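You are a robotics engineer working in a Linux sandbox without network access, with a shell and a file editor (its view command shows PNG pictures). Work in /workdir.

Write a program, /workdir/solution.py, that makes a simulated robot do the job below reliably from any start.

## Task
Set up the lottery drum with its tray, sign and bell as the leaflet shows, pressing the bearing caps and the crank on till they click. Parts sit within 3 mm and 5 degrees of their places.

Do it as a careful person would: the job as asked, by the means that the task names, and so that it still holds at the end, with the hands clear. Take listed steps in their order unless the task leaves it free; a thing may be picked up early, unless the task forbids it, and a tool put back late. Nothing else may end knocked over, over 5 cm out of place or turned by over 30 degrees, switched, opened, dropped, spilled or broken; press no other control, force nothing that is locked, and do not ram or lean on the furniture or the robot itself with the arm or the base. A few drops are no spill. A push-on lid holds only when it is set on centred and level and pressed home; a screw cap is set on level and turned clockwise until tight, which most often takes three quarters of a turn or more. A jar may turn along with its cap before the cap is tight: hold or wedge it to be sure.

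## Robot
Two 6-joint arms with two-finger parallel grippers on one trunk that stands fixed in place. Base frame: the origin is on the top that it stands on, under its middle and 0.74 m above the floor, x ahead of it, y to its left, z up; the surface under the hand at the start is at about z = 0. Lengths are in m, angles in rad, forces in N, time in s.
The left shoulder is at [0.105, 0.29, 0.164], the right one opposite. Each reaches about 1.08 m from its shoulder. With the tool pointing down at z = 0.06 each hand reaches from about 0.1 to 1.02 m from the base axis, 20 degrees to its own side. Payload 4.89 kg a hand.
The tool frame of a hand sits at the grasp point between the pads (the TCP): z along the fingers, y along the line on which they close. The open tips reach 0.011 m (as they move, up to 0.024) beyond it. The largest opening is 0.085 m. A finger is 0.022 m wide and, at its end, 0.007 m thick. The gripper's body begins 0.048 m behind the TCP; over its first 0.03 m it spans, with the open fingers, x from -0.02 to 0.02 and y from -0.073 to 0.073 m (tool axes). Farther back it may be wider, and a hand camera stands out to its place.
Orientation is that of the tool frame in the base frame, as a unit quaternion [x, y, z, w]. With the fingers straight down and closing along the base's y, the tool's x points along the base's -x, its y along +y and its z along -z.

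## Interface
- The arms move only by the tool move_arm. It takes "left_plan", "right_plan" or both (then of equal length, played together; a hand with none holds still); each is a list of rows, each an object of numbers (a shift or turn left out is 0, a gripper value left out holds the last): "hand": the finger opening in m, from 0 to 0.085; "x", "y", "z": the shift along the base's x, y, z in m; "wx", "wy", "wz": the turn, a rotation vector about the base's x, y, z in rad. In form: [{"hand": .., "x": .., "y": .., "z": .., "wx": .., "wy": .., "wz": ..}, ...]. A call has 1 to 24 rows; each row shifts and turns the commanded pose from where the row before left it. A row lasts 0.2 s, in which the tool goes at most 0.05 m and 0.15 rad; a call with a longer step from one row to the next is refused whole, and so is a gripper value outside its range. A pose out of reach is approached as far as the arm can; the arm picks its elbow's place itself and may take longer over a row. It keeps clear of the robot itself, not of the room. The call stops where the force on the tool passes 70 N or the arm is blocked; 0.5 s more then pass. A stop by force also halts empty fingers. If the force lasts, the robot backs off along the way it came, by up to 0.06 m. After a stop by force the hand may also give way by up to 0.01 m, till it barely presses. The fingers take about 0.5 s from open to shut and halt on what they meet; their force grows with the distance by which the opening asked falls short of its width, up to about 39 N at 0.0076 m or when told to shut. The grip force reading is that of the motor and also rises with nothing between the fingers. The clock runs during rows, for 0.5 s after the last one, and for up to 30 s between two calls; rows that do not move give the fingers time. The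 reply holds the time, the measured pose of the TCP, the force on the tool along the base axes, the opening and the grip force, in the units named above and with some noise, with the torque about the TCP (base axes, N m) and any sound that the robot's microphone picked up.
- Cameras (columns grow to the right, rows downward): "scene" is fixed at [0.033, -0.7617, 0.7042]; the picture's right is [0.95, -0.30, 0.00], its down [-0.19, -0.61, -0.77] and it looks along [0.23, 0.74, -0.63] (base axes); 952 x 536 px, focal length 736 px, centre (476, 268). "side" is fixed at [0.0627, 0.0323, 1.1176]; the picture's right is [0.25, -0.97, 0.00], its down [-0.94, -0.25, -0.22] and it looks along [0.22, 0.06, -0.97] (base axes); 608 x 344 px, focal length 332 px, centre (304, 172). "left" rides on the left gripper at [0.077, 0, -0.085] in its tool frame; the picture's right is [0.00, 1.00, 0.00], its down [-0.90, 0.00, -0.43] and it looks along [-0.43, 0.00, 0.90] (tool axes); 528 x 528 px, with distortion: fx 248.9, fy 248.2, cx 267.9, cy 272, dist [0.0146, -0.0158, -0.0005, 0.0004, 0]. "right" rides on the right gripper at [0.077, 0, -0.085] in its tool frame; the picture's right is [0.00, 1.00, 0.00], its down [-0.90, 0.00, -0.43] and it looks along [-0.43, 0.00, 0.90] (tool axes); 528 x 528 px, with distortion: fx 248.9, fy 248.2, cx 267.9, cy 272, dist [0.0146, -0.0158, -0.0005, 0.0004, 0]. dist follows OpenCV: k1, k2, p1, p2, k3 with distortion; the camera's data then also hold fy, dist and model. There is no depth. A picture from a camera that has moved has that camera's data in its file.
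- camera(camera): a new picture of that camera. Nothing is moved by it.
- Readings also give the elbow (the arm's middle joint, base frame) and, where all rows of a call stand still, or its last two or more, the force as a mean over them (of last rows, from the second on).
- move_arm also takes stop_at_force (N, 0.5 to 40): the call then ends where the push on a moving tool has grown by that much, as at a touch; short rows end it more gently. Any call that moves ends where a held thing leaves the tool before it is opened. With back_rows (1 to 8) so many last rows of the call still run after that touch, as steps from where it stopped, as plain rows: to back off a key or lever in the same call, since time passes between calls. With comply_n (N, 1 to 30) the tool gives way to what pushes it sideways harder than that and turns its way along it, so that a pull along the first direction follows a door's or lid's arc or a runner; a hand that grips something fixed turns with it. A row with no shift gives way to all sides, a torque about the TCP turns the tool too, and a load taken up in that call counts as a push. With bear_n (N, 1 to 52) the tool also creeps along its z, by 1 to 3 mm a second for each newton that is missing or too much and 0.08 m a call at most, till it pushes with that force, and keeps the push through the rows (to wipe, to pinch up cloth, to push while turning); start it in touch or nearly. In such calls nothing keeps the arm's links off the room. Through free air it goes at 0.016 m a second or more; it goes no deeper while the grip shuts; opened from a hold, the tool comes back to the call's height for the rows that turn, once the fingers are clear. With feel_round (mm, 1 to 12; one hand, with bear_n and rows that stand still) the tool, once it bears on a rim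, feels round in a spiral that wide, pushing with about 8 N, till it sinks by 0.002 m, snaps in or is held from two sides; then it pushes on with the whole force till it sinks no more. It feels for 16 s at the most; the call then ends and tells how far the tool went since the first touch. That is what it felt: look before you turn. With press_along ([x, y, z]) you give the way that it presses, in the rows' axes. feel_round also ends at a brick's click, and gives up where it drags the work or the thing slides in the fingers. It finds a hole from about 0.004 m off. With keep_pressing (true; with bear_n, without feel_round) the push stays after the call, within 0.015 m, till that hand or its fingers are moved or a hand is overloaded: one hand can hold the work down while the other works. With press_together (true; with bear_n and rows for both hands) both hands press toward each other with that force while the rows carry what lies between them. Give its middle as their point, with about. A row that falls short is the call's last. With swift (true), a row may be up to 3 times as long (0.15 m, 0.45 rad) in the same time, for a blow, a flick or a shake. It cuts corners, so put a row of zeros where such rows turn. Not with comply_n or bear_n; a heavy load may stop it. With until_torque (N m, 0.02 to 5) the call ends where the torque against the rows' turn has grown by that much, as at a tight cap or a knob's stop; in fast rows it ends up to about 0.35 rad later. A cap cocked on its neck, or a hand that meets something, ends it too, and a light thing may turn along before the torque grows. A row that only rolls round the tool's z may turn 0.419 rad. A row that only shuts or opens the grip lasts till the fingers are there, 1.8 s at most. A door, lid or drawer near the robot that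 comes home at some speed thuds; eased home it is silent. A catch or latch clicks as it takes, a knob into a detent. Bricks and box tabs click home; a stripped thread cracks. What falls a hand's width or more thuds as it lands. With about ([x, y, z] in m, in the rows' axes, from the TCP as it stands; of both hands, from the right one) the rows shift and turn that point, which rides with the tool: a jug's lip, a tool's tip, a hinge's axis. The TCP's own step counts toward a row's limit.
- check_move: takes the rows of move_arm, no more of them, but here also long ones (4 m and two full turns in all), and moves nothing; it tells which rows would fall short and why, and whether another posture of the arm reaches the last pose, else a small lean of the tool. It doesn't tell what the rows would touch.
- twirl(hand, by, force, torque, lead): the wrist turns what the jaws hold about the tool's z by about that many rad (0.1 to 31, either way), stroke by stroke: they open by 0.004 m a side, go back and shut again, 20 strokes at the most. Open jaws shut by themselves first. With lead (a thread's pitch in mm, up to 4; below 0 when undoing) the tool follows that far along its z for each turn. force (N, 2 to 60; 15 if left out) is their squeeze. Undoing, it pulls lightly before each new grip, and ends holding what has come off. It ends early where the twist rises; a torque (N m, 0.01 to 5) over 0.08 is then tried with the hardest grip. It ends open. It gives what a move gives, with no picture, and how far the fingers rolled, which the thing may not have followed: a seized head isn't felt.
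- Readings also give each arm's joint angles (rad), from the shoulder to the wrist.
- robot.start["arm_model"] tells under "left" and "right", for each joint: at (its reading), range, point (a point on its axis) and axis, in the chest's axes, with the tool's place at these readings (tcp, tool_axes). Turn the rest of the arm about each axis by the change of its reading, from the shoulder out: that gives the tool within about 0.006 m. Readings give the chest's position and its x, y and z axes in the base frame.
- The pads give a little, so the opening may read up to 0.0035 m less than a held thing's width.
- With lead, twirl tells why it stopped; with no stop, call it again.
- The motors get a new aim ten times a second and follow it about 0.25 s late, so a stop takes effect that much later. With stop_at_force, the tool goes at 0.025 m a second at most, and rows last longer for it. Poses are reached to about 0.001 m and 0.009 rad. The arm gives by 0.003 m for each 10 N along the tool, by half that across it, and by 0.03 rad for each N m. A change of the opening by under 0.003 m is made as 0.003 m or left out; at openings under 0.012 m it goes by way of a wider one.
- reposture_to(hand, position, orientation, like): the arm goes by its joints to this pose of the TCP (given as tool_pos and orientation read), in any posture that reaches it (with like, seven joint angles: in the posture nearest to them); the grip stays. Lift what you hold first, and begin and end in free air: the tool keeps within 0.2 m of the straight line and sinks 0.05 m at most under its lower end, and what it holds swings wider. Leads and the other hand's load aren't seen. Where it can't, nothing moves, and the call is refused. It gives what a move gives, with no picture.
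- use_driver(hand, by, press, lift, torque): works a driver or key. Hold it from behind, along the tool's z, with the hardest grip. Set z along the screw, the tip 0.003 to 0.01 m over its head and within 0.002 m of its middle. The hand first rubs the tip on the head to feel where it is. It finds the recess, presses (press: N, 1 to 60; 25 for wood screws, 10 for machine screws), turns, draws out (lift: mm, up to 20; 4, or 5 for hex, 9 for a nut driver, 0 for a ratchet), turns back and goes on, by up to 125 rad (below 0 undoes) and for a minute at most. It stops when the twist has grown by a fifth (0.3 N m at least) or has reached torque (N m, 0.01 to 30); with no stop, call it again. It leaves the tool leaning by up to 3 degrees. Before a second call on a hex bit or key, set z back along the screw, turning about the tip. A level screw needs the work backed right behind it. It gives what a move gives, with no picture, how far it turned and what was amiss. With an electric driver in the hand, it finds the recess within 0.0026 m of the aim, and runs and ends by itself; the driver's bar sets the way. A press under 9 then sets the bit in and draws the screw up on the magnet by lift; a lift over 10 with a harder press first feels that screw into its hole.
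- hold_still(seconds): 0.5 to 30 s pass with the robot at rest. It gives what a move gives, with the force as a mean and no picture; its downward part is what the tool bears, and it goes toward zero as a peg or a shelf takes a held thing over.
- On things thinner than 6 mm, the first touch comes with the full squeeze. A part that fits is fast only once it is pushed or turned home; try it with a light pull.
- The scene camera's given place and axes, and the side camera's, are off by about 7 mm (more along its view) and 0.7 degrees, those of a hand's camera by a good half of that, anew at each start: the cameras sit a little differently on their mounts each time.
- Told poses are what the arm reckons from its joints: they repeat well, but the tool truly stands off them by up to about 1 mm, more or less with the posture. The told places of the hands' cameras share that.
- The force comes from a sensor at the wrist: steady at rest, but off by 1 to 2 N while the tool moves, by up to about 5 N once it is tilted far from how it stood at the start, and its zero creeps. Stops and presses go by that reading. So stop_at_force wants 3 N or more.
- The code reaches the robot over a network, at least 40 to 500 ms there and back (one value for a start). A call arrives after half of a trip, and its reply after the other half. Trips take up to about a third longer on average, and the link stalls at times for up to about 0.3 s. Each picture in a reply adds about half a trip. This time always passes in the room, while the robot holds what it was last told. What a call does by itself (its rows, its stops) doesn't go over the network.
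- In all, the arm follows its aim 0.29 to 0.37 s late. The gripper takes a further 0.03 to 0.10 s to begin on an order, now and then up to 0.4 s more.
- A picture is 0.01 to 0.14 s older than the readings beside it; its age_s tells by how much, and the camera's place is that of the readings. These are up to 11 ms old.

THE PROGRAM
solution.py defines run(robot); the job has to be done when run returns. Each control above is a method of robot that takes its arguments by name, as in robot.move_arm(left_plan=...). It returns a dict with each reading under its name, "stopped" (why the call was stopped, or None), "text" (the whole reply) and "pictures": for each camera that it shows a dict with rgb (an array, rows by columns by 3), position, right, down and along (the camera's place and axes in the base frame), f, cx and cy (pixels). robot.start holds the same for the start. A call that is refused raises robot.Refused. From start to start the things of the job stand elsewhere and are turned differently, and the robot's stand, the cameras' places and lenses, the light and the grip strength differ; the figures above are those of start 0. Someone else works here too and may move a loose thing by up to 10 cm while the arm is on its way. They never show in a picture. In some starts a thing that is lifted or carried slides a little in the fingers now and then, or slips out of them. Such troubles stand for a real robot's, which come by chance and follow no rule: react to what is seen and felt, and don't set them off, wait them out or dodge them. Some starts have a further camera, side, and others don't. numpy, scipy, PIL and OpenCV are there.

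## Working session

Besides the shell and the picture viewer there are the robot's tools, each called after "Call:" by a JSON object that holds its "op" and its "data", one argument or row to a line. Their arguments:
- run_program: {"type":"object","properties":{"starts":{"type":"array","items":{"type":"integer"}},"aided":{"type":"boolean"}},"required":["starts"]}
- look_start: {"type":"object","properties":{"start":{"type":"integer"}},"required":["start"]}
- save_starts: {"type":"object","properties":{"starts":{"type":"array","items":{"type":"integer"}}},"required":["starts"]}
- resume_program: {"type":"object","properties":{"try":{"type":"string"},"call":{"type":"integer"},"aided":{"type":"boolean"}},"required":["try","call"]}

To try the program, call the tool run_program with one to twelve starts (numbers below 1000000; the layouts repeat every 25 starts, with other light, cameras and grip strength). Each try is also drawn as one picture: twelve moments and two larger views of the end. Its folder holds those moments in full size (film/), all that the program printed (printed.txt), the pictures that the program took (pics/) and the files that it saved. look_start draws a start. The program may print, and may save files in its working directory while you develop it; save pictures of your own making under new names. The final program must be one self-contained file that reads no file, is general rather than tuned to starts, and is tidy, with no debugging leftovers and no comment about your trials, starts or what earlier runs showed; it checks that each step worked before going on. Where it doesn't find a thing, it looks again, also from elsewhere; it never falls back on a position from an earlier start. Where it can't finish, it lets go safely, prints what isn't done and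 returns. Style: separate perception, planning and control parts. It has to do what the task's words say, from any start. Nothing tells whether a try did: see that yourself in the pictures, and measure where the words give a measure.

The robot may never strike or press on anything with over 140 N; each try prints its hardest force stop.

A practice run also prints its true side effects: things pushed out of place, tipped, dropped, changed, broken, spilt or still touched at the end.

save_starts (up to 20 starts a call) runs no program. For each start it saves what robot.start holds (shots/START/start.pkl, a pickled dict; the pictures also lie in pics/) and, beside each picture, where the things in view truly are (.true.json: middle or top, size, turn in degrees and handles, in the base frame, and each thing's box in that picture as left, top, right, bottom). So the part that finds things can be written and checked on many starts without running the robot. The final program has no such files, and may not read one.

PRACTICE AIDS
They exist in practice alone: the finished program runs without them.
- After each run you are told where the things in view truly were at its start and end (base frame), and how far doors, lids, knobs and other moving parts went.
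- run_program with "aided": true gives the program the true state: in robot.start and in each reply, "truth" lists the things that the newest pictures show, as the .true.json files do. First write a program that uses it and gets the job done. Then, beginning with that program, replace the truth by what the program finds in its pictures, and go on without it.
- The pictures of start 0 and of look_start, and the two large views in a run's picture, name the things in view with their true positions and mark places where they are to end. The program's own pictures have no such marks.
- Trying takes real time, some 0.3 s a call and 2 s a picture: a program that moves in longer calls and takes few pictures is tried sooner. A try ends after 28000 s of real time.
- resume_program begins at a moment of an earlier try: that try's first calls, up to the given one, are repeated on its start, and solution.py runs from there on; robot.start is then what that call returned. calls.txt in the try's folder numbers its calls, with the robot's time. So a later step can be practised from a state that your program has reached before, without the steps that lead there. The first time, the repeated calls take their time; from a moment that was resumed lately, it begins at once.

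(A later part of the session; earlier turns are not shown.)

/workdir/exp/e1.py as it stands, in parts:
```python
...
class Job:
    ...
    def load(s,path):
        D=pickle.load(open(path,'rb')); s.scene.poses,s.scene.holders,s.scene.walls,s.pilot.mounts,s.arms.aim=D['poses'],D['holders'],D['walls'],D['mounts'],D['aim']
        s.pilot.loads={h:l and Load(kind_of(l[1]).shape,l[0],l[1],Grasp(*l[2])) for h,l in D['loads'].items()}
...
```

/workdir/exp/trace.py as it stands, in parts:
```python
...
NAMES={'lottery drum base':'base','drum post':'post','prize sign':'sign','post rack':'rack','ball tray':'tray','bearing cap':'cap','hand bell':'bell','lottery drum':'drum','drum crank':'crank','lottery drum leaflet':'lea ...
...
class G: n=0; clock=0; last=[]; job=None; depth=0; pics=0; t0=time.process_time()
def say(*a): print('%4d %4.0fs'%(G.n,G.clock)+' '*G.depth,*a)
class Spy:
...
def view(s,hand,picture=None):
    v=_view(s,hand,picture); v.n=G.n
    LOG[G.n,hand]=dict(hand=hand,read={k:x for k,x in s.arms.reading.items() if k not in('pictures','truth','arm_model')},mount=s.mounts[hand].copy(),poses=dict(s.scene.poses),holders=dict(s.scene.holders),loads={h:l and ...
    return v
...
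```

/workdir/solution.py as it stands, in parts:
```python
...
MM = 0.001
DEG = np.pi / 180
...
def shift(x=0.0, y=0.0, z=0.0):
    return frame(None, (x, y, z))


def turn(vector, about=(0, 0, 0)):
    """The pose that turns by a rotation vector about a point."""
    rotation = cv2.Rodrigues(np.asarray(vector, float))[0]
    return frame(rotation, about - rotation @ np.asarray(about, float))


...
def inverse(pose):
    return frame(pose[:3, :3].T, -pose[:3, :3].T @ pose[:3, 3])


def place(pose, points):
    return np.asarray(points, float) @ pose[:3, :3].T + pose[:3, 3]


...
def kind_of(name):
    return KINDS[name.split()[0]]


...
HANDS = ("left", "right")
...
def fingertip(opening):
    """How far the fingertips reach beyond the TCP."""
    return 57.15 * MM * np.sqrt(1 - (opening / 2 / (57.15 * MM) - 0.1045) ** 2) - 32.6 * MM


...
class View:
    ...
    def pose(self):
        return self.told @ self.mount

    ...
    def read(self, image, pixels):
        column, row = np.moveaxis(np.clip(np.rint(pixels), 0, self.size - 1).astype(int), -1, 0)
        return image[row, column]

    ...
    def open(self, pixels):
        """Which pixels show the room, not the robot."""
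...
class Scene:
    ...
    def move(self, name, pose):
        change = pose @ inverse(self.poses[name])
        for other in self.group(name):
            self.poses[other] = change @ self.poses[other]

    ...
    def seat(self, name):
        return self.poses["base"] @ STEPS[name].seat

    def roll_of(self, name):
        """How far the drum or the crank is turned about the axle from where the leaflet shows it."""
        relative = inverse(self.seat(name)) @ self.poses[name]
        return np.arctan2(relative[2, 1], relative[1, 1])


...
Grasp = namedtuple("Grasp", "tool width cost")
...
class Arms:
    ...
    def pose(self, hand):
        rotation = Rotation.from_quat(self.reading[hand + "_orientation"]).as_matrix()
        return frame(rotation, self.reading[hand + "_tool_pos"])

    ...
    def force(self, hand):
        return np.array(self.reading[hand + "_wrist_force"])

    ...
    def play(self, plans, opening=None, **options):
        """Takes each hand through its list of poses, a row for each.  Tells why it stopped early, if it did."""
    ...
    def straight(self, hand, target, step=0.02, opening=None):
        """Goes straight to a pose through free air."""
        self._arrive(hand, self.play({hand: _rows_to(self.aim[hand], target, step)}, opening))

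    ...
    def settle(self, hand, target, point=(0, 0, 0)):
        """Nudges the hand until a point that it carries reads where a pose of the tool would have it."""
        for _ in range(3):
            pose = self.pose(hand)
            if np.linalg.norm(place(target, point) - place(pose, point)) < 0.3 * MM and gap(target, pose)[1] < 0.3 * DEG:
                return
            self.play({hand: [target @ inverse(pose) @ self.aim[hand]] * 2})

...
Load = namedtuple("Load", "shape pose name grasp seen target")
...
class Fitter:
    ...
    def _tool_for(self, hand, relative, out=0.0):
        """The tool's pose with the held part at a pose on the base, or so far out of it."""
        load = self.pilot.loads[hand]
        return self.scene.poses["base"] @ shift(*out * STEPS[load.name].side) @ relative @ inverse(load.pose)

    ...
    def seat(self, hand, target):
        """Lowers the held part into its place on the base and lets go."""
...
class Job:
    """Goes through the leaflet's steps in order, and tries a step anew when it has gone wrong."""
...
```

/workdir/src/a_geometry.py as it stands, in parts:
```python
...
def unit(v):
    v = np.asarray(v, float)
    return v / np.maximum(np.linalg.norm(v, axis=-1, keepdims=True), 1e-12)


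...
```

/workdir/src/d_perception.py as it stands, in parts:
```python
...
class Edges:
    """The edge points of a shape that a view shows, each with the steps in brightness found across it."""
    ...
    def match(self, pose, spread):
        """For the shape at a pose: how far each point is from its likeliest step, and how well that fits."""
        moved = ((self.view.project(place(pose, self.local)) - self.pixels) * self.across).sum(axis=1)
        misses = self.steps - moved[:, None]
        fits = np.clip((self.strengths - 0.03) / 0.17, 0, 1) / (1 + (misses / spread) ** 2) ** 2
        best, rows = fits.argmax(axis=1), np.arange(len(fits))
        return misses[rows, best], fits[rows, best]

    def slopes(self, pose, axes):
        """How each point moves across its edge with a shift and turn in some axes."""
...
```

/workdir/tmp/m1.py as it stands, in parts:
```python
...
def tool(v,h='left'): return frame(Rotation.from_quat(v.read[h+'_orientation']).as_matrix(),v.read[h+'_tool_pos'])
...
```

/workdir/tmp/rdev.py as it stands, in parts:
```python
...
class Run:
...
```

View /workdir/tmp/o.png

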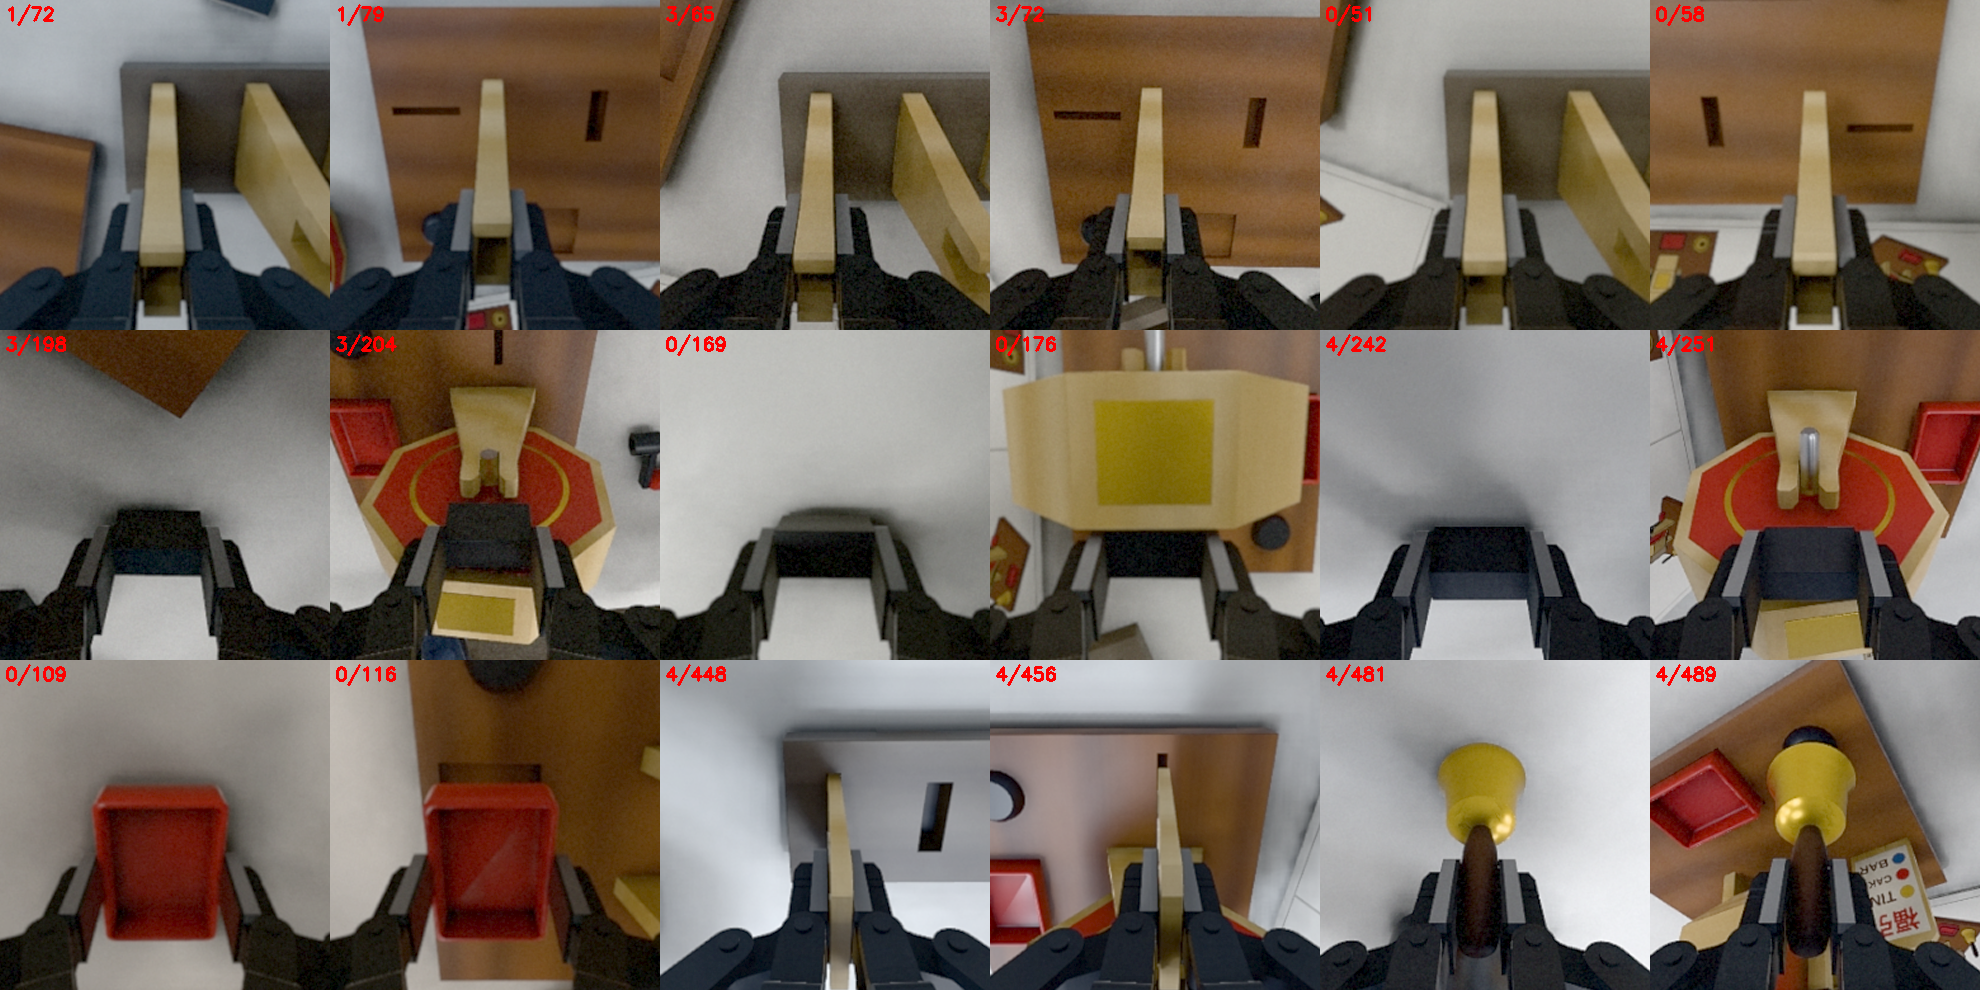

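```bash
cd /workdir && cp -r src src_bak3 && cat build.py && cat > exp/r3.py <<'E'
def restore(job,path,key):
    L=pickle.load(open(path+'/views.pkl','rb')); l=L[key]
    import glob
    D=pickle.load(open(sorted(glob.glob(path+'/0*.pkl'))[0],'rb'))
    job.scene.poses,job.scene.holders,job.scene.walls=dict(l['poses']),dict(l['holders']),D['scene']['walls']
    for (n,h),x in L.items():
        if n<=key[0]: job.pilot.mounts[h]=x['mount']
    for h,x in l['loads'].items():
        if x: job.pilot.loads[h]=Load(kind_of(x[0]).shape,x[1],x[0],Grasp(inverse(x[1]),kind_of(x[0]).grips[0].width*MM,0),x[2],None)
def body(robot):
    job=Job(robot); restore(job,'/workdir/runs/018_start3',(421,'left')); arms,scene=job.arms,job.scene
    hand,helper='left','right'; v=job.pilot.view(hand)
    print(robot.start['text'][:1500])
    scene.move('base',scene.poses['base']@shift(0.0006,0.0006)@turn(-0.5*DEG*Z))
    B=scene.poses['base']; side=B[:3,0]; Bi=inverse(B); load=job.pilot.loads[hand]
    def state(tag,pic=True):
        tip=place(Bi@arms.pose(helper),(-0.0112,0,fingertip(0)))*1000
        hub=place(Bi@arms.pose(hand)@load.pose,(0,0,0))*1000
        F={h:Bi[:3,:3]@arms.force(h) for h in HANDS}; M=Bi[:3,:3]@np.array(arms.reading[hand+'_moment'])
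        say(tag,'tip',tip.round(1),'F',F[helper].round(1),'hub',hub.round(1),'F',F[hand].round(1),'M',(M*1000).round(0),'w',arms.reading[hand+'_width'])
        if pic:
            v=job.pilot.view(hand)
            say('     ',[(NAMES[t['name']],(place(Bi,t['centre'])*1000).round(1).tolist(),t['tilt']) for t in G.last if NAMES.get(t['name']) in('drum','cap','base')])
    state('start')
    for d in (6,3,2,1,1,1,1,1,-3):
        arms.play({helper:[shift(*d*MM*side)@arms.aim[helper]]*3}); state('helper %d'%d)
    relative=Bi@scene.seat('crank')@turn(scene.roll_of('drum')*X)
    if (Bi@arms.pose(hand)@load.pose)[:3,2]@relative[:3,2]<0: relative=relative@turn(np.pi*X)
    before=job.fitter._tool_for(hand,relative,0.017)
    arms.straight(hand,before,0.002); arms.settle(hand,before,load.pose[:3,3]); state('before')
    A=arms.aim[hand]
    for u,w in [(0,0)]+[(k,0) for k in (-3,-2,-1,1,2,3)]+[(0,k) for k in (-3,-2,-1,1,2,3)]:
        up=shift(*(B[:3,1]*u+B[:3,2]*w)*MM)@A
        arms.play({hand:[up]*3}); state(' up %d %d'%(u,w),False)
        arms.play({hand:[shift(*-k*MM*side)@up for k in (2,4,5.5,5.5,5.5)]}); state('peck %d %d'%(u,w),abs(u+w) in(0,3))
        arms.play({hand:[up]*2})
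    arms.play({hand:[A]*3})
    for k in range(5,19,2):
        arms.play({hand:[shift(*-k*MM*side)@A]*3}); state('in %d'%k)
        if abs((arms.force(hand))@side)>12: break
def run(robot):
    try: body(Spy(robot))
    except Exception: print(traceback.format_exc())
E
python build.py src/*.py exp/trace.py exp/r3.py && python -c "import ast;ast.parse(open('solution.py').read())"
```

```text
import sys,glob
files=sys.argv[1:] or sorted(glob.glob('/workdir/src/*.py'))
open('/workdir/solution.py','w').write('\n'.join(open(f).read() for f in files))
```

Call:
{"op": "resume_program", "data": {
  "try": "018_start3",
  "call": 421,
  "aided": true
}}

```text
start 3: the program ran to its end; ended at 1067 s after 84 calls; force stops 0; side effects: lottery drum is still touched; lottery crank is still touched; picture: runs/019_start3/film.png
truly, at the start (base frame, m): lottery drum base middle [0.241, -0.046, 0.016], turned 176.0 degrees; drum post middle [0.262, 0.197, 0.074], turned 24.0 degrees; drum post middle [0.285, 0.147, 0.074], turned 24.0 degrees; lottery drum middle [0.36, -0.255, 0.069], turned 96.0 degrees; ball tray middle [0.233, 0.409, 0.01], turned 75.0 degrees; hand bell middle [0.192, -0.357, 0.048], turned 100.0 degrees; prize sign middle [0.24, 0.248, 0.06], turned 24.0 degrees; bearing cap middle [0.139, 0.244, 0.011], turned 124.0 degrees; bearing cap middle [0.099, 0.135, 0.011], turned 29.0 degrees; drum crank middle [0.191, -0.238, 0.011], turned -178.0 degrees; lottery drum leaflet middle [0.563, 0.047, 0.133], turned -83.0 degrees; post rack middle [0.262, 0.197, 0.012], turned -66.0 degrees
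truly, at the end (base frame, m): lottery drum base middle [0.241, -0.046, 0.016], turned 176.0 degrees; drum post middle [0.2, -0.078, 0.072], turned 86.0 degrees; drum post middle [0.277, -0.084, 0.072], turned 86.0 degrees; lottery drum middle [0.23, -0.081, 0.117], turned 86.0 degrees; ball tray middle [0.246, 0.028, 0.027], turned -5.0 degrees; hand bell middle [0.193, -0.358, 0.048], turned 100.0 degrees; prize sign middle [0.24, 0.248, 0.06], turned 24.0 degrees; bearing cap middle [0.2, -0.078, 0.139], turned -95.0 degrees; bearing cap middle [0.277, -0.084, 0.139], turned 86.0 degrees; drum crank middle [0.158, -0.053, 0.118], turned 85.0 degrees; lottery drum leaflet middle [0.563, 0.047, 0.133], turned -83.0 degrees; post rack middle [0.262, 0.198, 0.012], turned -66.0 degrees
117. ] F [-0.  -0.7 -0.1] hub [ 64.7  36.1 119. ] F [ 0.6 -1.1 -1.1] M [175.  74.  20.] w 0.0216
  66 1046s  up 0 3 tip [-48.7  33.9 117. ] F [ 0.1 -0.9  0.2] hub [ 69.8  36.3 120.7] F [ 0.3 -0.7 -0.8] M [109.  19.  10.] w 0.0216
  67 1048s peck 0 3 tip [-48.7  34.  117. ] F [ 0.2 -0.5  0.1] hub [ 64.   36.3 120.3] F [ 0.7 -0.7 -0.8] M [134.  81.  -0.] w 0.0216
  68 1048s       [('base', [-0.7, -0.0, 16.0], 0), ('drum', [8.5, 34.8, 117.0], 90), ('cap', [38.6, 34.2, 139.0], 0), ('cap', [-40.7, 34.9, 139.0], 0)]
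  71 1053s in 5 tip [-48.7  33.9 117. ] F [ 0.3 -0.8 -0.1] hub [ 65.   36.3 117.6] F [ 0.4 -1.  -0.8] M [157.  43.  -0.] w 0.0216
  72 1053s       [('base', [-0.7, -0.0, 16.0], 0), ('drum', [8.5, 34.8, 117.0], 90), ('cap', [38.6, 34.2, 139.0], 0), ('cap', [-40.7, 34.9, 139.0], 0)]
  73 1055s in 7 tip [-48.7  34.  117. ] F [ 0.  -0.5  0.2] hub [ 63.   36.1 117.6] F [ 0.7 -0.8 -0.3] M [140.  11. -10.] w 0.0216
  74 1055s       [('base', [-0.7, -0.0, 16.0], 0), ('drum', [8.5, 34.8, 117.0], 90), ('cap', [37.7, 34.1, 139.0], 0), ('cap', [-40.7, 34.9, 139.0], 0)]
  75 1058s in 9 tip [-49.2  33.9 117.2] F [-2.1 -0.7  0.1] hub [ 61.7  36.2 118.1] F [ 3.2 -2.   1.1] M [226.  58. -80.] w 0.0216
  76 1058s       [('base', [-0.7, -0.0, 16.0], 0), ('drum', [7.4, 35.7, 117.0], 90), ('cap', [36.6, 35.0, 139.0], 1), ('cap', [-41.7, 34.8, 139.0], 1)]
  77 1060s in 11 tip [-50.3  33.9 117.3] F [-4.6 -1.1  0. ] hub [ 60.   36.8 118.1] F [ 6.1 -2.4  2.6] M [ 301.  124. -180.] w 0.0216
  78 1060s       [('base', [-0.7, -0.0, 16.0], 0), ('drum', [6.4, 35.6, 117.0], 90), ('cap', [35.6, 35.0, 139.0], 1), ('cap', [-40.7, 34.9, 139.0], 0)]
  79 1062s in 13 tip [-50.6  33.8 117.6] F [-5.9 -0.6  0.2] hub [ 59.   36.4 118.5] F [ 7.1 -2.7  3.2] M [ 314.   85. -230.] w 0.0216
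  80 1062s       [('base', [-0.7, -0.0, 16.0], 0), ('drum', [5.4, 35.6, 117.0], 90), ('cap', [35.5, 36.0, 139.0], 1), ('cap', [-41.7, 34.8, 139.0], 1)]
  81 1064s in 15 tip [-48.5  34.  117. ] F [ 0.1 -0.2  0.1] hub [ 54.3  36.2 117.9] F [ 0.7 -1.7  1.3] M [228. 159.  20.] w 0.0216
  82 1064s       [('base', [-0.7, -0.0, 16.0], 0), ('drum', [8.4, 35.8, 117.0], 90), ('cap', [37.6, 35.1, 139.0], 0), ('cap', [-38.7, 35.0, 139.0], 1)]
  83 1066s in 17 tip [-48.7  33.8 117.1] F [-0.9 -0.5  0.6] hub [ 53.   36.4 118.1] F [ 1.5 -2.7  2.1] M [296. 184.  30.] w 0.0216
  84 1066s       [('base', [-0.7, -0.0, 16.0], 0), ('drum', [7.4, 35.7, 117.0], 90), ('cap', [37.6, 35.1, 139.0], 0), ('cap', [-39.7, 35.0, 139.0], 0)]
```

```bash
cd /workdir && cat runs/019_start3/printed.txt | cut -c1-210
```

```text
taken
   1    0s start tip [-61.8  33.7 117.4] F [-0.  -1.1  0.2] hub [ 72.   35.6 116.7] F [ 0.3 -0.6 -0.1] M [97. 38. 20.] w 0.0216
   2    0s       [('base', [-0.7, -0.0, 16.0], 0), ('drum', [8.5, 34.8, 117.0], 90), ('cap', [38.6, 34.2, 139.0], 0), ('cap', [-40.7, 34.9, 139.0], 0)]
   3  955s helper 6 tip [-55.6  33.9 117.2] F [-0.5 -0.3  0.4] hub [ 72.   35.6 116.7] F [ 0.3 -0.9 -0.3] M [138.  31.  20.] w 0.0216
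   4  955s       [('base', [-0.7, -0.0, 16.0], 0), ('drum', [8.5, 34.8, 117.0], 90), ('cap', [38.6, 34.2, 139.0], 0), ('cap', [-40.7, 34.9, 139.0], 0)]
   5  957s helper 3 tip [-52.5  34.  117.3] F [-0.2 -0.3  0.6] hub [ 72.   35.6 116.7] F [ 0.3 -0.6 -0.2] M [107.  39.  20.] w 0.0216
   6  957s       [('base', [-0.7, -0.0, 16.0], 0), ('drum', [8.5, 34.8, 117.0], 90), ('cap', [38.6, 34.2, 139.0], 0), ('cap', [-40.7, 34.9, 139.0], 0)]
   7  960s helper 2 tip [-50.4  33.9 117.2] F [-0.3 -0.8  0.5] hub [ 72.   35.6 116.7] F [ 0.5 -0.8 -0.2] M [125.  70.  20.] w 0.0216
   8  960s       [('base', [-0.7, -0.0, 16.0], 0), ('drum', [8.5, 34.8, 117.0], 90), ('cap', [38.6, 34.2, 139.0], 0), ('cap', [-40.7, 34.9, 139.0], 0)]
   9  962s helper 1 tip [-49.4  34.  117.1] F [-0.5 -1.1  0.7] hub [ 72.   35.6 116.7] F [ 0.6 -0.8 -0.1] M [124.  80.  10.] w 0.0216
  10  962s       [('base', [-0.7, -0.0, 16.0], 0), ('drum', [8.5, 34.8, 117.0], 90), ('cap', [38.6, 34.2, 139.0], 0), ('cap', [-40.7, 34.9, 139.0], 0)]
  11  964s helper 1 tip [-48.4  34.4 117.1] F [-0.4 -0.9  0.2] hub [ 72.   35.6 116.7] F [ 0.3 -1.  -0.2] M [147.  42.  20.] w 0.0216
  12  964s       [('base', [-0.7, -0.0, 16.0], 0), ('drum', [8.5, 34.8, 117.0], 90), ('cap', [38.6, 34.2, 139.0], 0), ('cap', [-40.7, 34.9, 139.0], 0)]
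  13  966s helper 1 tip [-47.5  34.3 117. ] F [-0.7 -0.9  0.8] hub [ 72.   35.6 116.7] F [ 0.3 -1.2 -0.2] M [179.  24.  20.] w 0.0216
  14  966s       [('base', [-0.7, -0.0, 16.0], 0), ('drum', [9.5, 34.9, 117.0], 90), ('cap', [38.6, 34.2, 139.0], 0), ('cap', [-40.7, 34.9, 139.0], 0)]
  15  969s helper 1 tip [-46.5  34.2 117.1] F [-0.9 -0.7  0.8] hub [ 72.   35.6 116.7] F [ 0.6 -0.9 -0.1] M [155.  73.  20.] w 0.0216
  16  969s       [('base', [-0.7, -0.0, 16.0], 0), ('drum', [10.5, 35.0, 117.0], 90), ('cap', [39.6, 34.3, 139.0], 1), ('cap', [-39.7, 35.0, 139.0], 0)]
  17  971s helper 1 tip [-45.4  34.2 116.8] F [-0.7 -1.   0.9] hub [ 72.   35.6 116.7] F [ 0.3 -0.8 -0.1] M [128.  30.  20.] w 0.0216
  18  971s       [('base', [-0.7, -0.0, 16.0], 0), ('drum', [10.6, 34.0, 117.0], 90), ('cap', [40.6, 34.4, 139.0], 1), ('cap', [-38.6, 34.0, 139.0], 1)]
  19  973s helper -3 tip [-48.8  34.  117. ] F [ 0.4 -0.7 -0. ] hub [ 72.   35.6 116.7] F [ 0.4 -1.2 -0.3] M [176.  54.  20.] w 0.0216
  20  973s       [('base', [-0.7, -0.0, 16.0], 0), ('drum', [9.5, 34.9, 117.0], 90), ('cap', [38.6, 34.2, 139.0], 0), ('cap', [-40.7, 34.9, 139.0], 0)]
  24  980s before tip [-48.7  34.  117. ] F [ 0.1 -0.7  0.1] hub [ 70.3  35.1 117. ] F [ 0.7 -0.6 -0. ] M [95. 68. -0.] w 0.0216
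  25  980s       [('base', [-0.7, -0.0, 16.0], 0), ('drum', [9.5, 34.9, 117.0], 90), ('cap', [38.6, 34.2, 139.0], 0), ('cap', [-40.7, 34.9, 139.0], 0)]
  26  982s  up 0 0 tip [-48.7  33.9 117. ] F [ 0.2 -1.  -0.2] hub [ 70.2  35.1 117. ] F [ 0.6 -0.4 -0.4] M [74. 76. 10.] w 0.0216
  27  984s peck 0 0 tip [-48.7  34.  117. ] F [-0.2 -0.6 -0.1] hub [ 64.3  34.6 117.1] F [ 0.7 -0.7 -0.3] M [166.  53.  -0.] w 0.0216
  28  984s       [('base', [-0.7, -0.0, 16.0], 0), ('drum', [9.5, 34.9, 117.0], 90), ('cap', [38.6, 34.2, 139.0], 0), ('cap', [-40.7, 34.9, 139.0], 0)]
  30  988s  up -3 0 tip [-48.7  34.  117. ] F [ 0.1 -0.7  0.2] hub [ 69.5  32.2 117.1] F [ 0.6 -0.7 -0.9] M [113.  89.  10.] w 0.0216
  31  990s peck -3 0 tip [-48.7  34.  117. ] F [ 0.  -0.4  0.2] hub [ 64.6  32.1 117.6] F [ 0.6 -1.  -1.1] M [151.  -8. -20.] w 0.0216
  32  990s       [('base', [-0.7, -0.0, 16.0], 0), ('drum', [8.5, 34.8, 117.0], 90), ('cap', [37.7, 34.1, 139.0], 0), ('cap', [-41.7, 34.8, 139.0], 1)]
  34  993s  up -2 0 tip [-48.7  34.  117. ] F [ 0.1 -0.6  0.1] hub [ 69.8  33.3 117.6] F [-0.  -0.9 -0.7] M [123. -30.  10.] w 0.0216
  35  995s peck -2 0 tip [-48.7  33.9 117. ] F [-0.2 -0.3 -0.1] hub [ 64.8  33.1 117.4] F [ 1.1 -0.8 -0.1] M [162. 103. -20.] w 0.0216
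  37  998s  up -1 0 tip [-48.7  34.  117. ] F [ 0.1 -0.6  0.1] hub [ 69.9  34.3 117.2] F [-0.2 -1.1 -0.2] M [175. -56.  20.] w 0.0216
  38 1000s peck -1 0 tip [-48.7  34.  117. ] F [ 0.4 -0.5  0.3] hub [ 63.9  34.8 117.5] F [-0.4 -0.9 -0.4] M [157. -78.  -0.] w 0.0216
  40 1004s  up 1 0 tip [-48.7  34.  117. ] F [ 0.  -0.5  0.1] hub [ 70.1  36.9 117.3] F [ 0.2 -1.3 -1. ] M [200.   6.  10.] w 0.0216
  41 1006s peck 1 0 tip [-48.7  34.  117. ] F [-0.1 -0.5  0.1] hub [ 64.   36.8 117.3] F [ 1.2 -0.7 -0.6] M [122. 110. -10.] w 0.0216
  43 1009s  up 2 0 tip [-48.7  34.  117. ] F [ 0.1 -0.7  0.3] hub [ 70.2  38.1 117.1] F [ 0.7 -0.6 -0.5] M [86. 57. 10.] w 0.0216
  44 1011s peck 2 0 tip [-48.7  34.  117. ] F [-0.  -0.7  0.3] hub [ 64.5  38.  117. ] F [ 1.2 -0.8 -0. ] M [144.  82. -10.] w 0.0216
  46 1014s  up 3 0 tip [-48.7  34.  117. ] F [ 0.1 -0.5  0.1] hub [ 69.7  39.2 117.3] F [-0.3 -0.8 -0.7] M [126. -70.  10.] w 0.0216
  47 1016s peck 3 0 tip [-48.7  34.  117. ] F [ 0.  -0.4 -0. ] hub [ 65.   38.8 117.4] F [ 0.7 -0.9 -0.5] M [149.  22.  -0.] w 0.0216
  48 1016s       [('base', [-0.7, -0.0, 16.0], 0), ('drum', [8.5, 34.8, 117.0], 90), ('cap', [37.7, 34.1, 139.0], 0), ('cap', [-40.7, 34.9, 139.0], 0)]
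  50 1020s  up 0 -3 tip [-48.7  34.  117. ] F [-0.  -0.7  0.2] hub [ 70.   35.8 114. ] F [ 0.5 -0.8 -0.9] M [126.  60.  10.] w 0.0216
  51 1022s peck 0 -3 tip [-48.8  34.  117. ] F [-0.2 -0.8  0.2] hub [ 64.4  35.9 114.5] F [ 1.6 -0.4 -0.4] M [ 91. 118. -20.] w 0.0216
  52 1022s       [('base', [-0.7, -0.0, 16.0], 0), ('drum', [7.5, 34.7, 117.0], 90), ('cap', [36.6, 35.0, 139.0], 1), ('cap', [-41.7, 34.8, 139.0], 1)]
  54 1025s  up 0 -2 tip [-48.7  34.  117. ] F [ 0.  -0.6 -0.2] hub [ 69.9  36.1 115.1] F [ 0.2 -0.9 -0.6] M [129.  20.  10.] w 0.0216
  55 1027s peck 0 -2 tip [-48.8  33.9 117. ] F [ 0.  -0.5 -0.1] hub [ 64.1  35.8 114.9] F [ 1.2 -0.7 -0.2] M [115.  69. -20.] w 0.0216
  57 1030s  up 0 -1 tip [-48.7  33.9 117. ] F [ 0.1 -0.8 -0.1] hub [ 69.8  36.1 116.3] F [ 0.2 -1.3 -0.8] M [199.  16.  -0.] w 0.0216
  58 1032s peck 0 -1 tip [-48.7  33.9 117. ] F [-0.1 -0.9  0.1] hub [ 65.   35.7 116.2] F [ 0.7 -0.8 -0.8] M [147.  42. -10.] w 0.0216
  60 1035s  up 0 1 tip [-48.7  33.9 117. ] F [-0.1 -0.8 -0. ] hub [ 70.   36.2 117.8] F [ 0.2 -1.1 -0.5] M [169.  14.  10.] w 0.0216
  61 1037s peck 0 1 tip [-48.7  33.9 117. ] F [-0.1 -0.9  0.2] hub [ 64.3  36.  118.5] F [ 0.7 -0.7 -0.8] M [133.  91.  10.] w 0.0216
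  63 1040s  up 0 2 tip [-48.7  33.9 117. ] F [-0.1 -0.9 -0. ] hub [ 69.9  36.1 119.2] F [ 0.3 -1.2 -0.9] M [188.  35.  -0.] w 0.0216
  64 1042s peck 0 2 tip [-48.7  34.  117. ] F [-0.  -0.7 -0.1] hub [ 64.7  36.1 119. ] F [ 0.6 -1.1 -1.1] M [175.  74.  20.] w 0.0216
  66 1046s  up 0 3 tip [-48.7  33.9 117. ] F [ 0.1 -0.9  0.2] hub [ 69.8  36.3 120.7] F [ 0.3 -0.7 -0.8] M [109.  19.  10.] w 0.0216
  67 1048s peck 0 3 tip [-48.7  34.  117. ] F [ 0.2 -0.5  0.1] hub [ 64.   36.3 120.3] F [ 0.7 -0.7 -0.8] M [134.  81.  -0.] w 0.0216
  68 1048s       [('base', [-0.7, -0.0, 16.0], 0), ('drum', [8.5, 34.8, 117.0], 90), ('cap', [38.6, 34.2, 139.0], 0), ('cap', [-40.7, 34.9, 139.0], 0)]
  71 1053s in 5 tip [-48.7  33.9 117. ] F [ 0.3 -0.8 -0.1] hub [ 65.   36.3 117.6] F [ 0.4 -1.  -0.8] M [157.  43.  -0.] w 0.0216
  72 1053s       [('base', [-0.7, -0.0, 16.0], 0), ('drum', [8.5, 34.8, 117.0], 90), ('cap', [38.6, 34.2, 139.0], 0), ('cap', [-40.7, 34.9, 139.0], 0)]
  73 1055s in 7 tip [-48.7  34.  117. ] F [ 0.  -0.5  0.2] hub [ 63.   36.1 117.6] F [ 0.7 -0.8 -0.3] M [140.  11. -10.] w 0.0216
  74 1055s       [('base', [-0.7, -0.0, 16.0], 0), ('drum', [8.5, 34.8, 117.0], 90), ('cap', [37.7, 34.1, 139.0], 0), ('cap', [-40.7, 34.9, 139.0], 0)]
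  75 1058s in 9 tip [-49.2  33.9 117.2] F [-2.1 -0.7  0.1] hub [ 61.7  36.2 118.1] F [ 3.2 -2.   1.1] M [226.  58. -80.] w 0.0216
  76 1058s       [('base', [-0.7, -0.0, 16.0], 0), ('drum', [7.4, 35.7, 117.0], 90), ('cap', [36.6, 35.0, 139.0], 1), ('cap', [-41.7, 34.8, 139.0], 1)]
  77 1060s in 11 tip [-50.3  33.9 117.3] F [-4.6 -1.1  0. ] hub [ 60.   36.8 118.1] F [ 6.1 -2.4  2.6] M [ 301.  124. -180.] w 0.0216
  78 1060s       [('base', [-0.7, -0.0, 16.0], 0), ('drum', [6.4, 35.6, 117.0], 90), ('cap', [35.6, 35.0, 139.0], 1), ('cap', [-40.7, 34.9, 139.0], 0)]
  79 1062s in 13 tip [-50.6  33.8 117.6] F [-5.9 -0.6  0.2] hub [ 59.   36.4 118.5] F [ 7.1 -2.7  3.2] M [ 314.   85. -230.] w 0.0216
  80 1062s       [('base', [-0.7, -0.0, 16.0], 0), ('drum', [5.4, 35.6, 117.0], 90), ('cap', [35.5, 36.0, 139.0], 1), ('cap', [-41.7, 34.8, 139.0], 1)]
  81 1064s in 15 tip [-48.5  34.  117. ] F [ 0.1 -0.2  0.1] hub [ 54.3  36.2 117.9] F [ 0.7 -1.7  1.3] M [228. 159.  20.] w 0.0216
  82 1064s       [('base', [-0.7, -0.0, 16.0], 0), ('drum', [8.4, 35.8, 117.0], 90), ('cap', [37.6, 35.1, 139.0], 0), ('cap', [-38.7, 35.0, 139.0], 1)]
  83 1066s in 17 tip [-48.7  33.8 117.1] F [-0.9 -0.5  0.6] hub [ 53.   36.4 118.1] F [ 1.5 -2.7  2.1] M [296. 184.  30.] w 0.0216
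  84 1066s       [('base', [-0.7, -0.0, 16.0], 0), ('drum', [7.4, 35.7, 117.0], 90), ('cap', [37.6, 35.1, 139.0], 0), ('cap', [-39.7, 35.0, 139.0], 0)]
```

```bash
cd /workdir && cat > tmp/t42.py <<'E'
exec(open('/workdir/tmp/rdev.py').read())
import re
cases=[]
for r,s in [(17,0),(18,0),(18,1),(18,3),(18,4)]:
    try: R=Run(r,s)
    except Exception as e: print(r,s,e); continue
    txt=open(R.d+'/printed.txt').read()
    ns=[int(m) for m in re.findall(r'^ *(\d+) +\d+s +in hand',txt,re.M)]
    first={}; last=None
    for k,l in R.L.items():
        ld=l['loads'][k[1]]
        if not ld: 
            if not any(l['loads'].values()): first={}
            continue
        first.setdefault(ld[0],ld[1])
        if k[0] in ns or True:
            v=R.view(k); shape=kind_of(ld[0]).shape; P=first[ld[0]]; c=place(v.tool@P,shape.centre)
            tr=[np.array(t['centre'])-c for t in l['truth'] if NAMES.get(t['name'])==ld[0].split()[0] and np.linalg.norm(c-t['centre'])<0.03]
            if tr: cases.append(((r,s,k[0]),ld[0],P,-tr[0][2]*1000,k))
pickle.dump(cases,open('/workdir/tmp/inhand.pkl','wb'))
print(len(cases)); print([(c[0][1:],c[1],round(c[3],1)) for c in cases])
E
python tmp/t42.py
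```

```text
96
[((0, 79), 'post 1', np.float64(-5.1)), ((0, 82), 'post 1', np.float64(-5.8)), ((0, 110), 'post 2', np.float64(-5.7)), ((0, 113), 'post 2', np.float64(-5.4)), ((0, 149), 'tray', np.float64(-5.9)), ((0, 152), 'tray', np.float64(-5.9)), ((0, 182), 'drum', np.float64(-5.0)), ((0, 184), 'drum', np.float64(-4.7)), ((0, 215), 'cap 1', np.float64(-4.6)), ((0, 217), 'cap 1', np.float64(-4.5)), ((0, 230), 'cap 1', np.float64(-5.2)), ((0, 232), 'cap 1', np.float64(-4.7)), ((0, 55), 'post 1', np.float64(0.6)), ((0, 58), 'post 1', np.float64(0.3)), ((0, 83), 'post 2', np.float64(-0.1)), ((0, 86), 'post 2', np.float64(-0.1)), ((0, 113), 'tray', np.float64(-0.0)), ((0, 116), 'tray', np.float64(-0.3)), ((0, 143), 'drum', np.float64(0.2)), ((0, 145), 'drum', np.float64(0.6)), ((0, 174), 'cap 1', np.float64(-0.7)), ((0, 176), 'cap 1', np.float64(-0.3)), ((0, 191), 'cap 1', np.float64(-0.5)), ((0, 197), 'cap 1', np.float64(-0.1)), ((0, 203), 'cap 1', np.float64(-0.4)), ((0, 209), 'cap 1', np.float64(-0.0)), ((0, 215), 'cap 1', np.float64(-0.7)), ((0, 221), 'cap 1', np.float64(-0.7)), ((0, 227), 'cap 1', np.float64(-0.5)), ((0, 233), 'cap 1', np.float64(-0.0)), ((0, 236), 'cap 1', np.float64(-0.2)), ((1, 76), 'post 1', np.float64(9.7)), ((1, 79), 'post 1', np.float64(12.8)), ((1, 93), 'post 1', np.float64(11.4)), ((1, 96), 'post 1', np.float64(11.7)), ((1, 112), 'post 1', np.float64(9.6)), ((1, 115), 'post 1', np.float64(9.5)), ((1, 121), 'post 1', np.float64(9.7)), ((1, 124), 'post 1', np.float64(9.4)), ((1, 130), 'post 1', np.float64(9.5)), ((1, 133), 'post 1', np.float64(9.6)), ((1, 149), 'post 1', np.float64(7.3)), ((1, 152), 'post 1', np.float64(8.2)), ((1, 178), 'post 2', np.float64(0.3)), ((1, 181), 'post 2', np.float64(0.2)), ((1, 238), 'tray', np.float64(-0.5)), ((1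, 270), 'tray', np.float64(-0.2)), ((1, 273), 'tray', np.float64(0.0)), ((1, 301), 'drum', np.float64(6.6)), ((1, 303), 'drum', np.float64(7.7)), ((3, 69), 'post 1', np.float64(10.1)), ((3, 72), 'post 1', np.float64(10.4)), ((3, 84), 'post 1', np.float64(9.8)), ((3, 87), 'post 1', np.float64(9.5)), ((3, 114), 'post 2', np.float64(-0.3)), ((3, 117), 'post 2', np.float64(-0.0)), ((3, 142), 'tray', np.float64(-0.2)), ((3, 145), 'tray', np.float64(0.3)), ((3, 173), 'drum', np.float64(5.8)), ((3, 175), 'drum', np.float64(5.8)), ((3, 202), 'cap 1', np.float64(5.7)), ((3, 204), 'cap 1', np.float64(5.6)), ((3, 216), 'cap 1', np.float64(4.9)), ((3, 218), 'cap 1', np.float64(4.9)), ((3, 232), 'cap 1', np.float64(4.8)), ((3, 234), 'cap 1', np.float64(4.8)), ((3, 247), 'cap 1', np.float64(4.9)), ((3, 249), 'cap 1', np.float64(4.0)), ((3, 263), 'cap 1', np.float64(4.2)), ((3, 265), 'cap 1', np.float64(4.3)), ((3, 303), 'cap 2', np.float64(-0.8)), ((3, 305), 'cap 2', np.float64(-0.3)), ((3, 419), 'crank', np.float64(0.3)), ((3, 421), 'crank', np.float64(0.4)), ((3, 449), 'crank', np.float64(-0.1)), ((3, 451), 'crank', np.float64(0.3)), ((4, 58), 'post 1', np.float64(-0.9)), ((4, 61), 'post 1', np.float64(-0.4)), ((4, 90), 'post 2', np.float64(-0.5)), ((4, 93), 'post 2', np.float64(-0.2)), ((4, 149), 'tray', np.float64(0.2)), ((4, 152), 'tray', np.float64(-0.2)), ((4, 178), 'drum', np.float64(0.3)), ((4, 180), 'drum', np.float64(0.8)), ((4, 207), 'cap 1', np.float64(0.1)), ((4, 209), 'cap 1', np.float64(0.1)), ((4, 249), 'cap 2', np.float64(-0.3)), ((4, 251), 'cap 2', np.float64(0.1)), ((4, 264), 'cap 2', np.float64(0.2)), ((4, 266), 'cap 2', np.float64(0.2)), ((4, 380), 'crank', np.float64(-0.0)), ((4, 382), 'crank', np.float64(0.4)), ((4, 453), 'sign', np.float64(0.1)), ((4, 456), 'sign',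 np.float64(0.4)), ((4, 486), 'bell', np.float64(-0.1)), ((4, 489), 'bell', np.float64(0.7))]
```

```bash
cd /workdir && cat > tmp/t43.py <<'E'
exec(open('/workdir/tmp/rdev.py').read())
import time
cases=pickle.load(open('/workdir/tmp/inhand.pkl','rb')); runs={}
def curve(shape,tool,pose,view,depths,spread=1.5):
    down=unit(-tool[2,:3]*(1,0,1)); out=[]
    for d in depths:
        P=tool@shift(*d*down)@pose
        e=Edges(view,shape,P,(),3.0,True)
        if len(e.local)<3: out.append((0,0)); continue
        tell=(e.slopes(P,tool)[:,:3]@down*MM)
        w=np.minimum(np.abs(tell),1.2)**2
        f=e.match(P,spread)[1]
        out.append(((f*w).sum()/(w.sum()+2),w.sum()))
    return np.array(out)
depths=np.arange(-8,20,0.5)*MM
ims=[]; res=[]
for (r,s,n),name,P,true,k in cases:
    R=runs.setdefault((r,s),None) or Run(r,s); runs[r,s]=R
    v=R.view(k); t=time.time(); c=curve(kind_of(name).shape,v.tool,P,v,depths); t=time.time()-t
    est=depths[c[:,0].argmax()]/MM
    res.append((name,true,est,c[:,0].max()))
    im=np.full((110,200,3),255,np.uint8)
    pts=np.c_[(depths/MM+8)*7,108-100*c[:,0]].astype(np.int32); cv2.polylines(im,[pts],False,(0,0,0))
    cv2.line(im,(int((true+8)*7),0),(int((true+8)*7),110),(0,160,0)); cv2.putText(im,'%d/%d %s'%(s,n,name),(60,12),0,0.4,(0,0,255) if abs(est-true)>1.5 else (200,0,0)); im[:,-1]=0; im[-1]=0
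    ims.append(im)
print(t)
while len(ims)%10: ims.append(0*ims[0])
cv2.imwrite('/workdir/tmp/o.png',np.vstack([np.hstack(ims[i:i+10]) for i in range(0,len(ims),10)]))
for kind in 'post tray drum cap crank sign bell'.split():
    print(kind,[round(float(e-t),1) for n,t,e,_ in res if n.startswith(kind)])
E
python tmp/t43.py
```

```text
0.22059059143066406
post [4.6, 5.3, 5.2, 4.9, -0.6, -4.3, 0.1, 0.1, -0.2, -5.8, 0.1, -1.2, -4.6, -5.0, 0.3, -4.9, 0.5, -5.1, 0.2, -4.2, -1.3, -0.2, -1.1, -6.9, -0.8, -1.5, -0.7, -5.5, -4.1, -4.1, 1.5, -3.8]
tray [5.4, 5.4, -1.0, -0.7, 0.5, -0.8, -0.0, 0.2, -0.3, 0.3, -0.3]
drum [5.0, 4.2, -0.7, -1.1, 0.4, -0.7, -0.3, -0.8, -0.3, -0.8]
cap [5.1, 5.5, 6.2, 5.7, 1.7, 0.8, 0.0, 1.1, 1.4, 1.0, 0.2, 1.7, -0.5, 0.0, -0.3, -0.7, -0.6, -0.4, 0.1, -0.3, -0.8, -0.4, -0.0, -0.7, -0.8, 0.3, 0.3, 0.4, -0.1, -0.2, -0.6, -0.2, -0.2]
crank [0.7, 0.6, 0.6, 0.2, -1.0, -0.9]
sign [0.4, -1.4]
bell [-0.9, -0.7]
```

View /workdir/tmp/o.png

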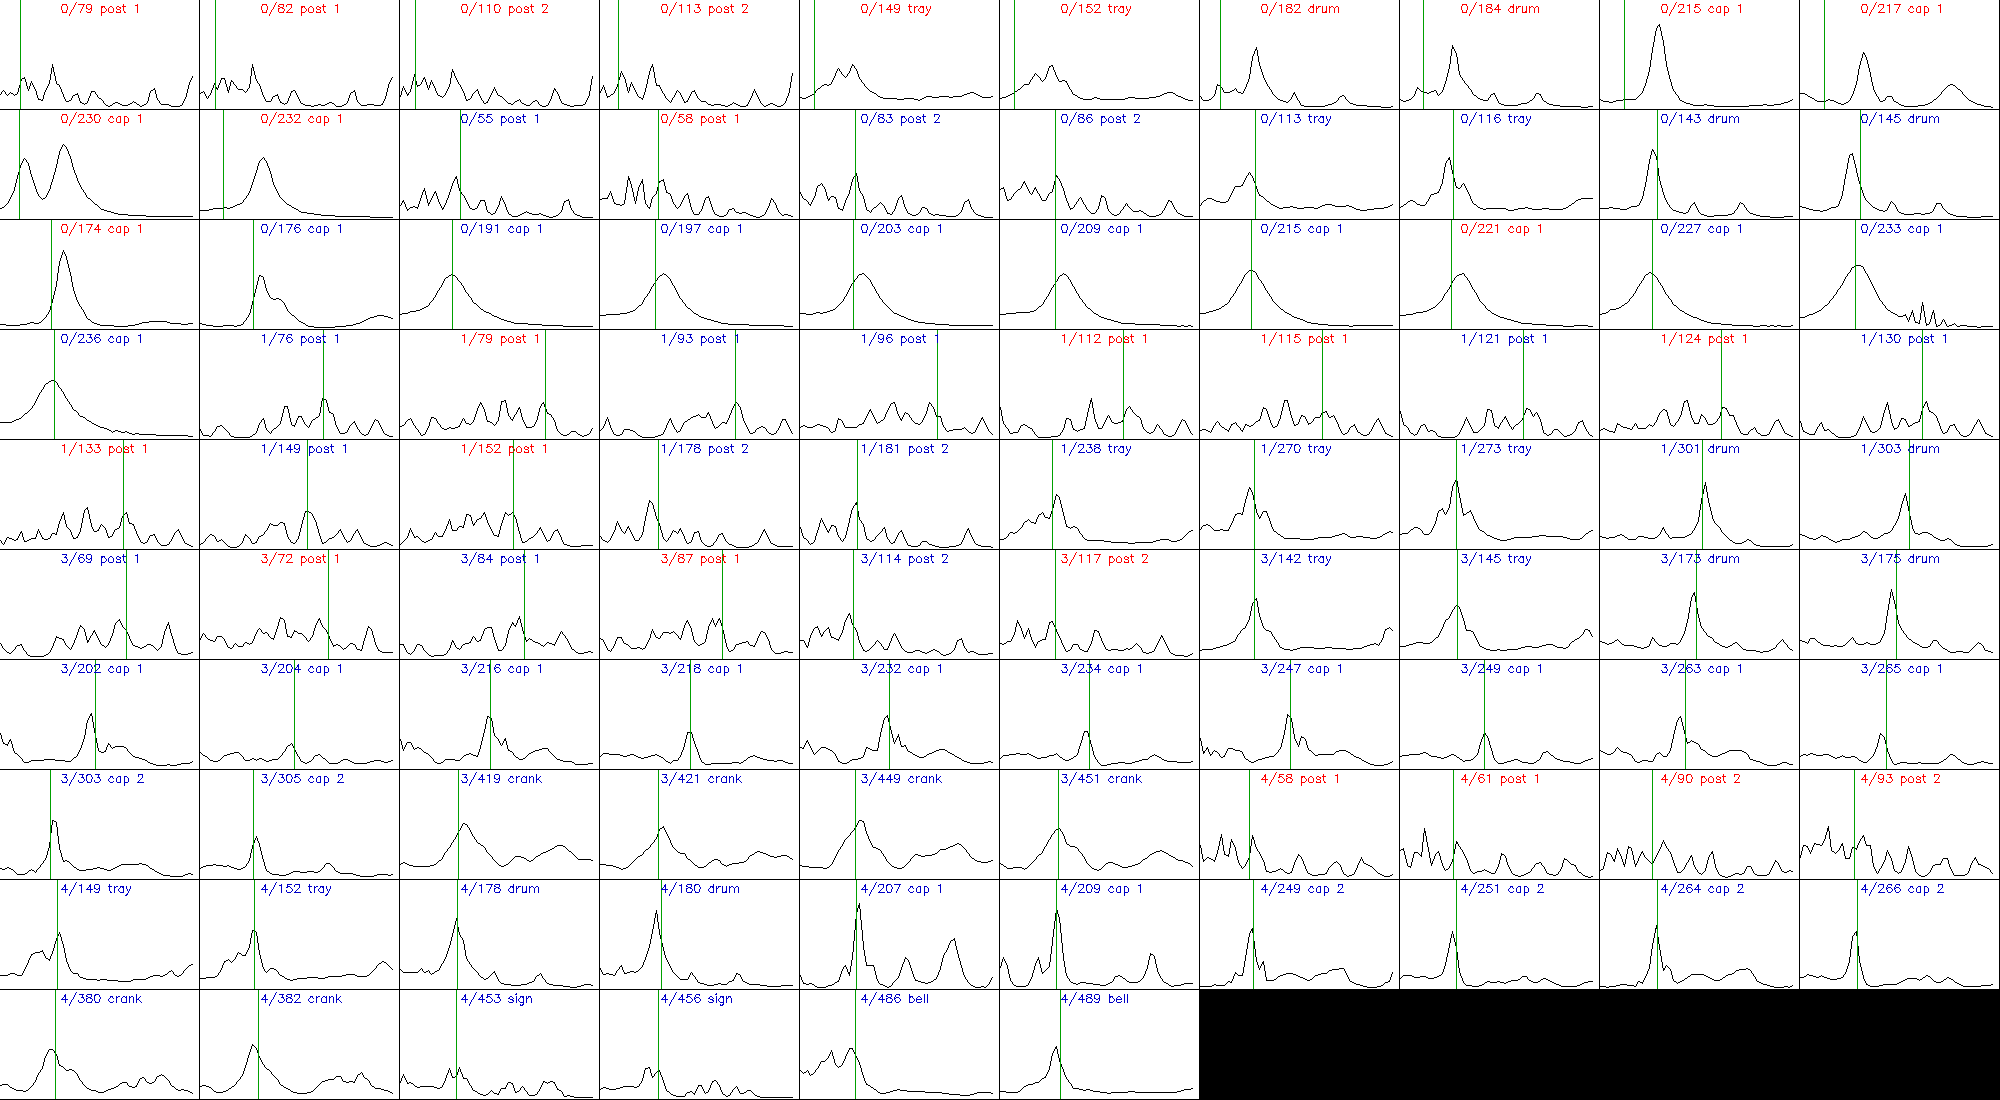

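```bash
cd /workdir && cat > tmp/t44.py <<'E'
exec(open('/workdir/tmp/rdev.py').read())
cases=pickle.load(open('/workdir/tmp/inhand.pkl','rb')); ims=[]
for (r,s,n),name,P,true,k in cases:
    if r==18 and (s,n) in [(0,58),(1,79),(3,72),(4,61),(4,93),(4,456)]:
        v=Run(r,s).view(k); shape=kind_of(name).shape; Q=shift(z=-true*MM)@v.tool@P
        kk=4.5; c=(268,330); W,H=160,900
        A=np.array([[kk,0,W/2-kk*c[0]],[0,kk,H/2-kk*c[1]]]); A[0,2]+=W/2; W*=2
        for draw in (1,):
            im=(255*(cv2.warpAffine(v.rgb,A,(W,H),flags=cv2.INTER_CUBIC)/255.)**0.6).astype(np.uint8).copy()
            e=Edges(v,shape,Q,(),3,True)
            for p,m in zip(e.pixels,e.rim): cv2.circle(im,tuple(np.rint(A@np.r_[p,1]).astype(int)),2,(0,255,0) if m else (0,255,255),-1)
            ims.append(im)
cv2.imwrite('/workdir/tmp/o.png',np.hstack(ims)[...,::-1])
E
python tmp/t44.py
```

```text
(no output)
```

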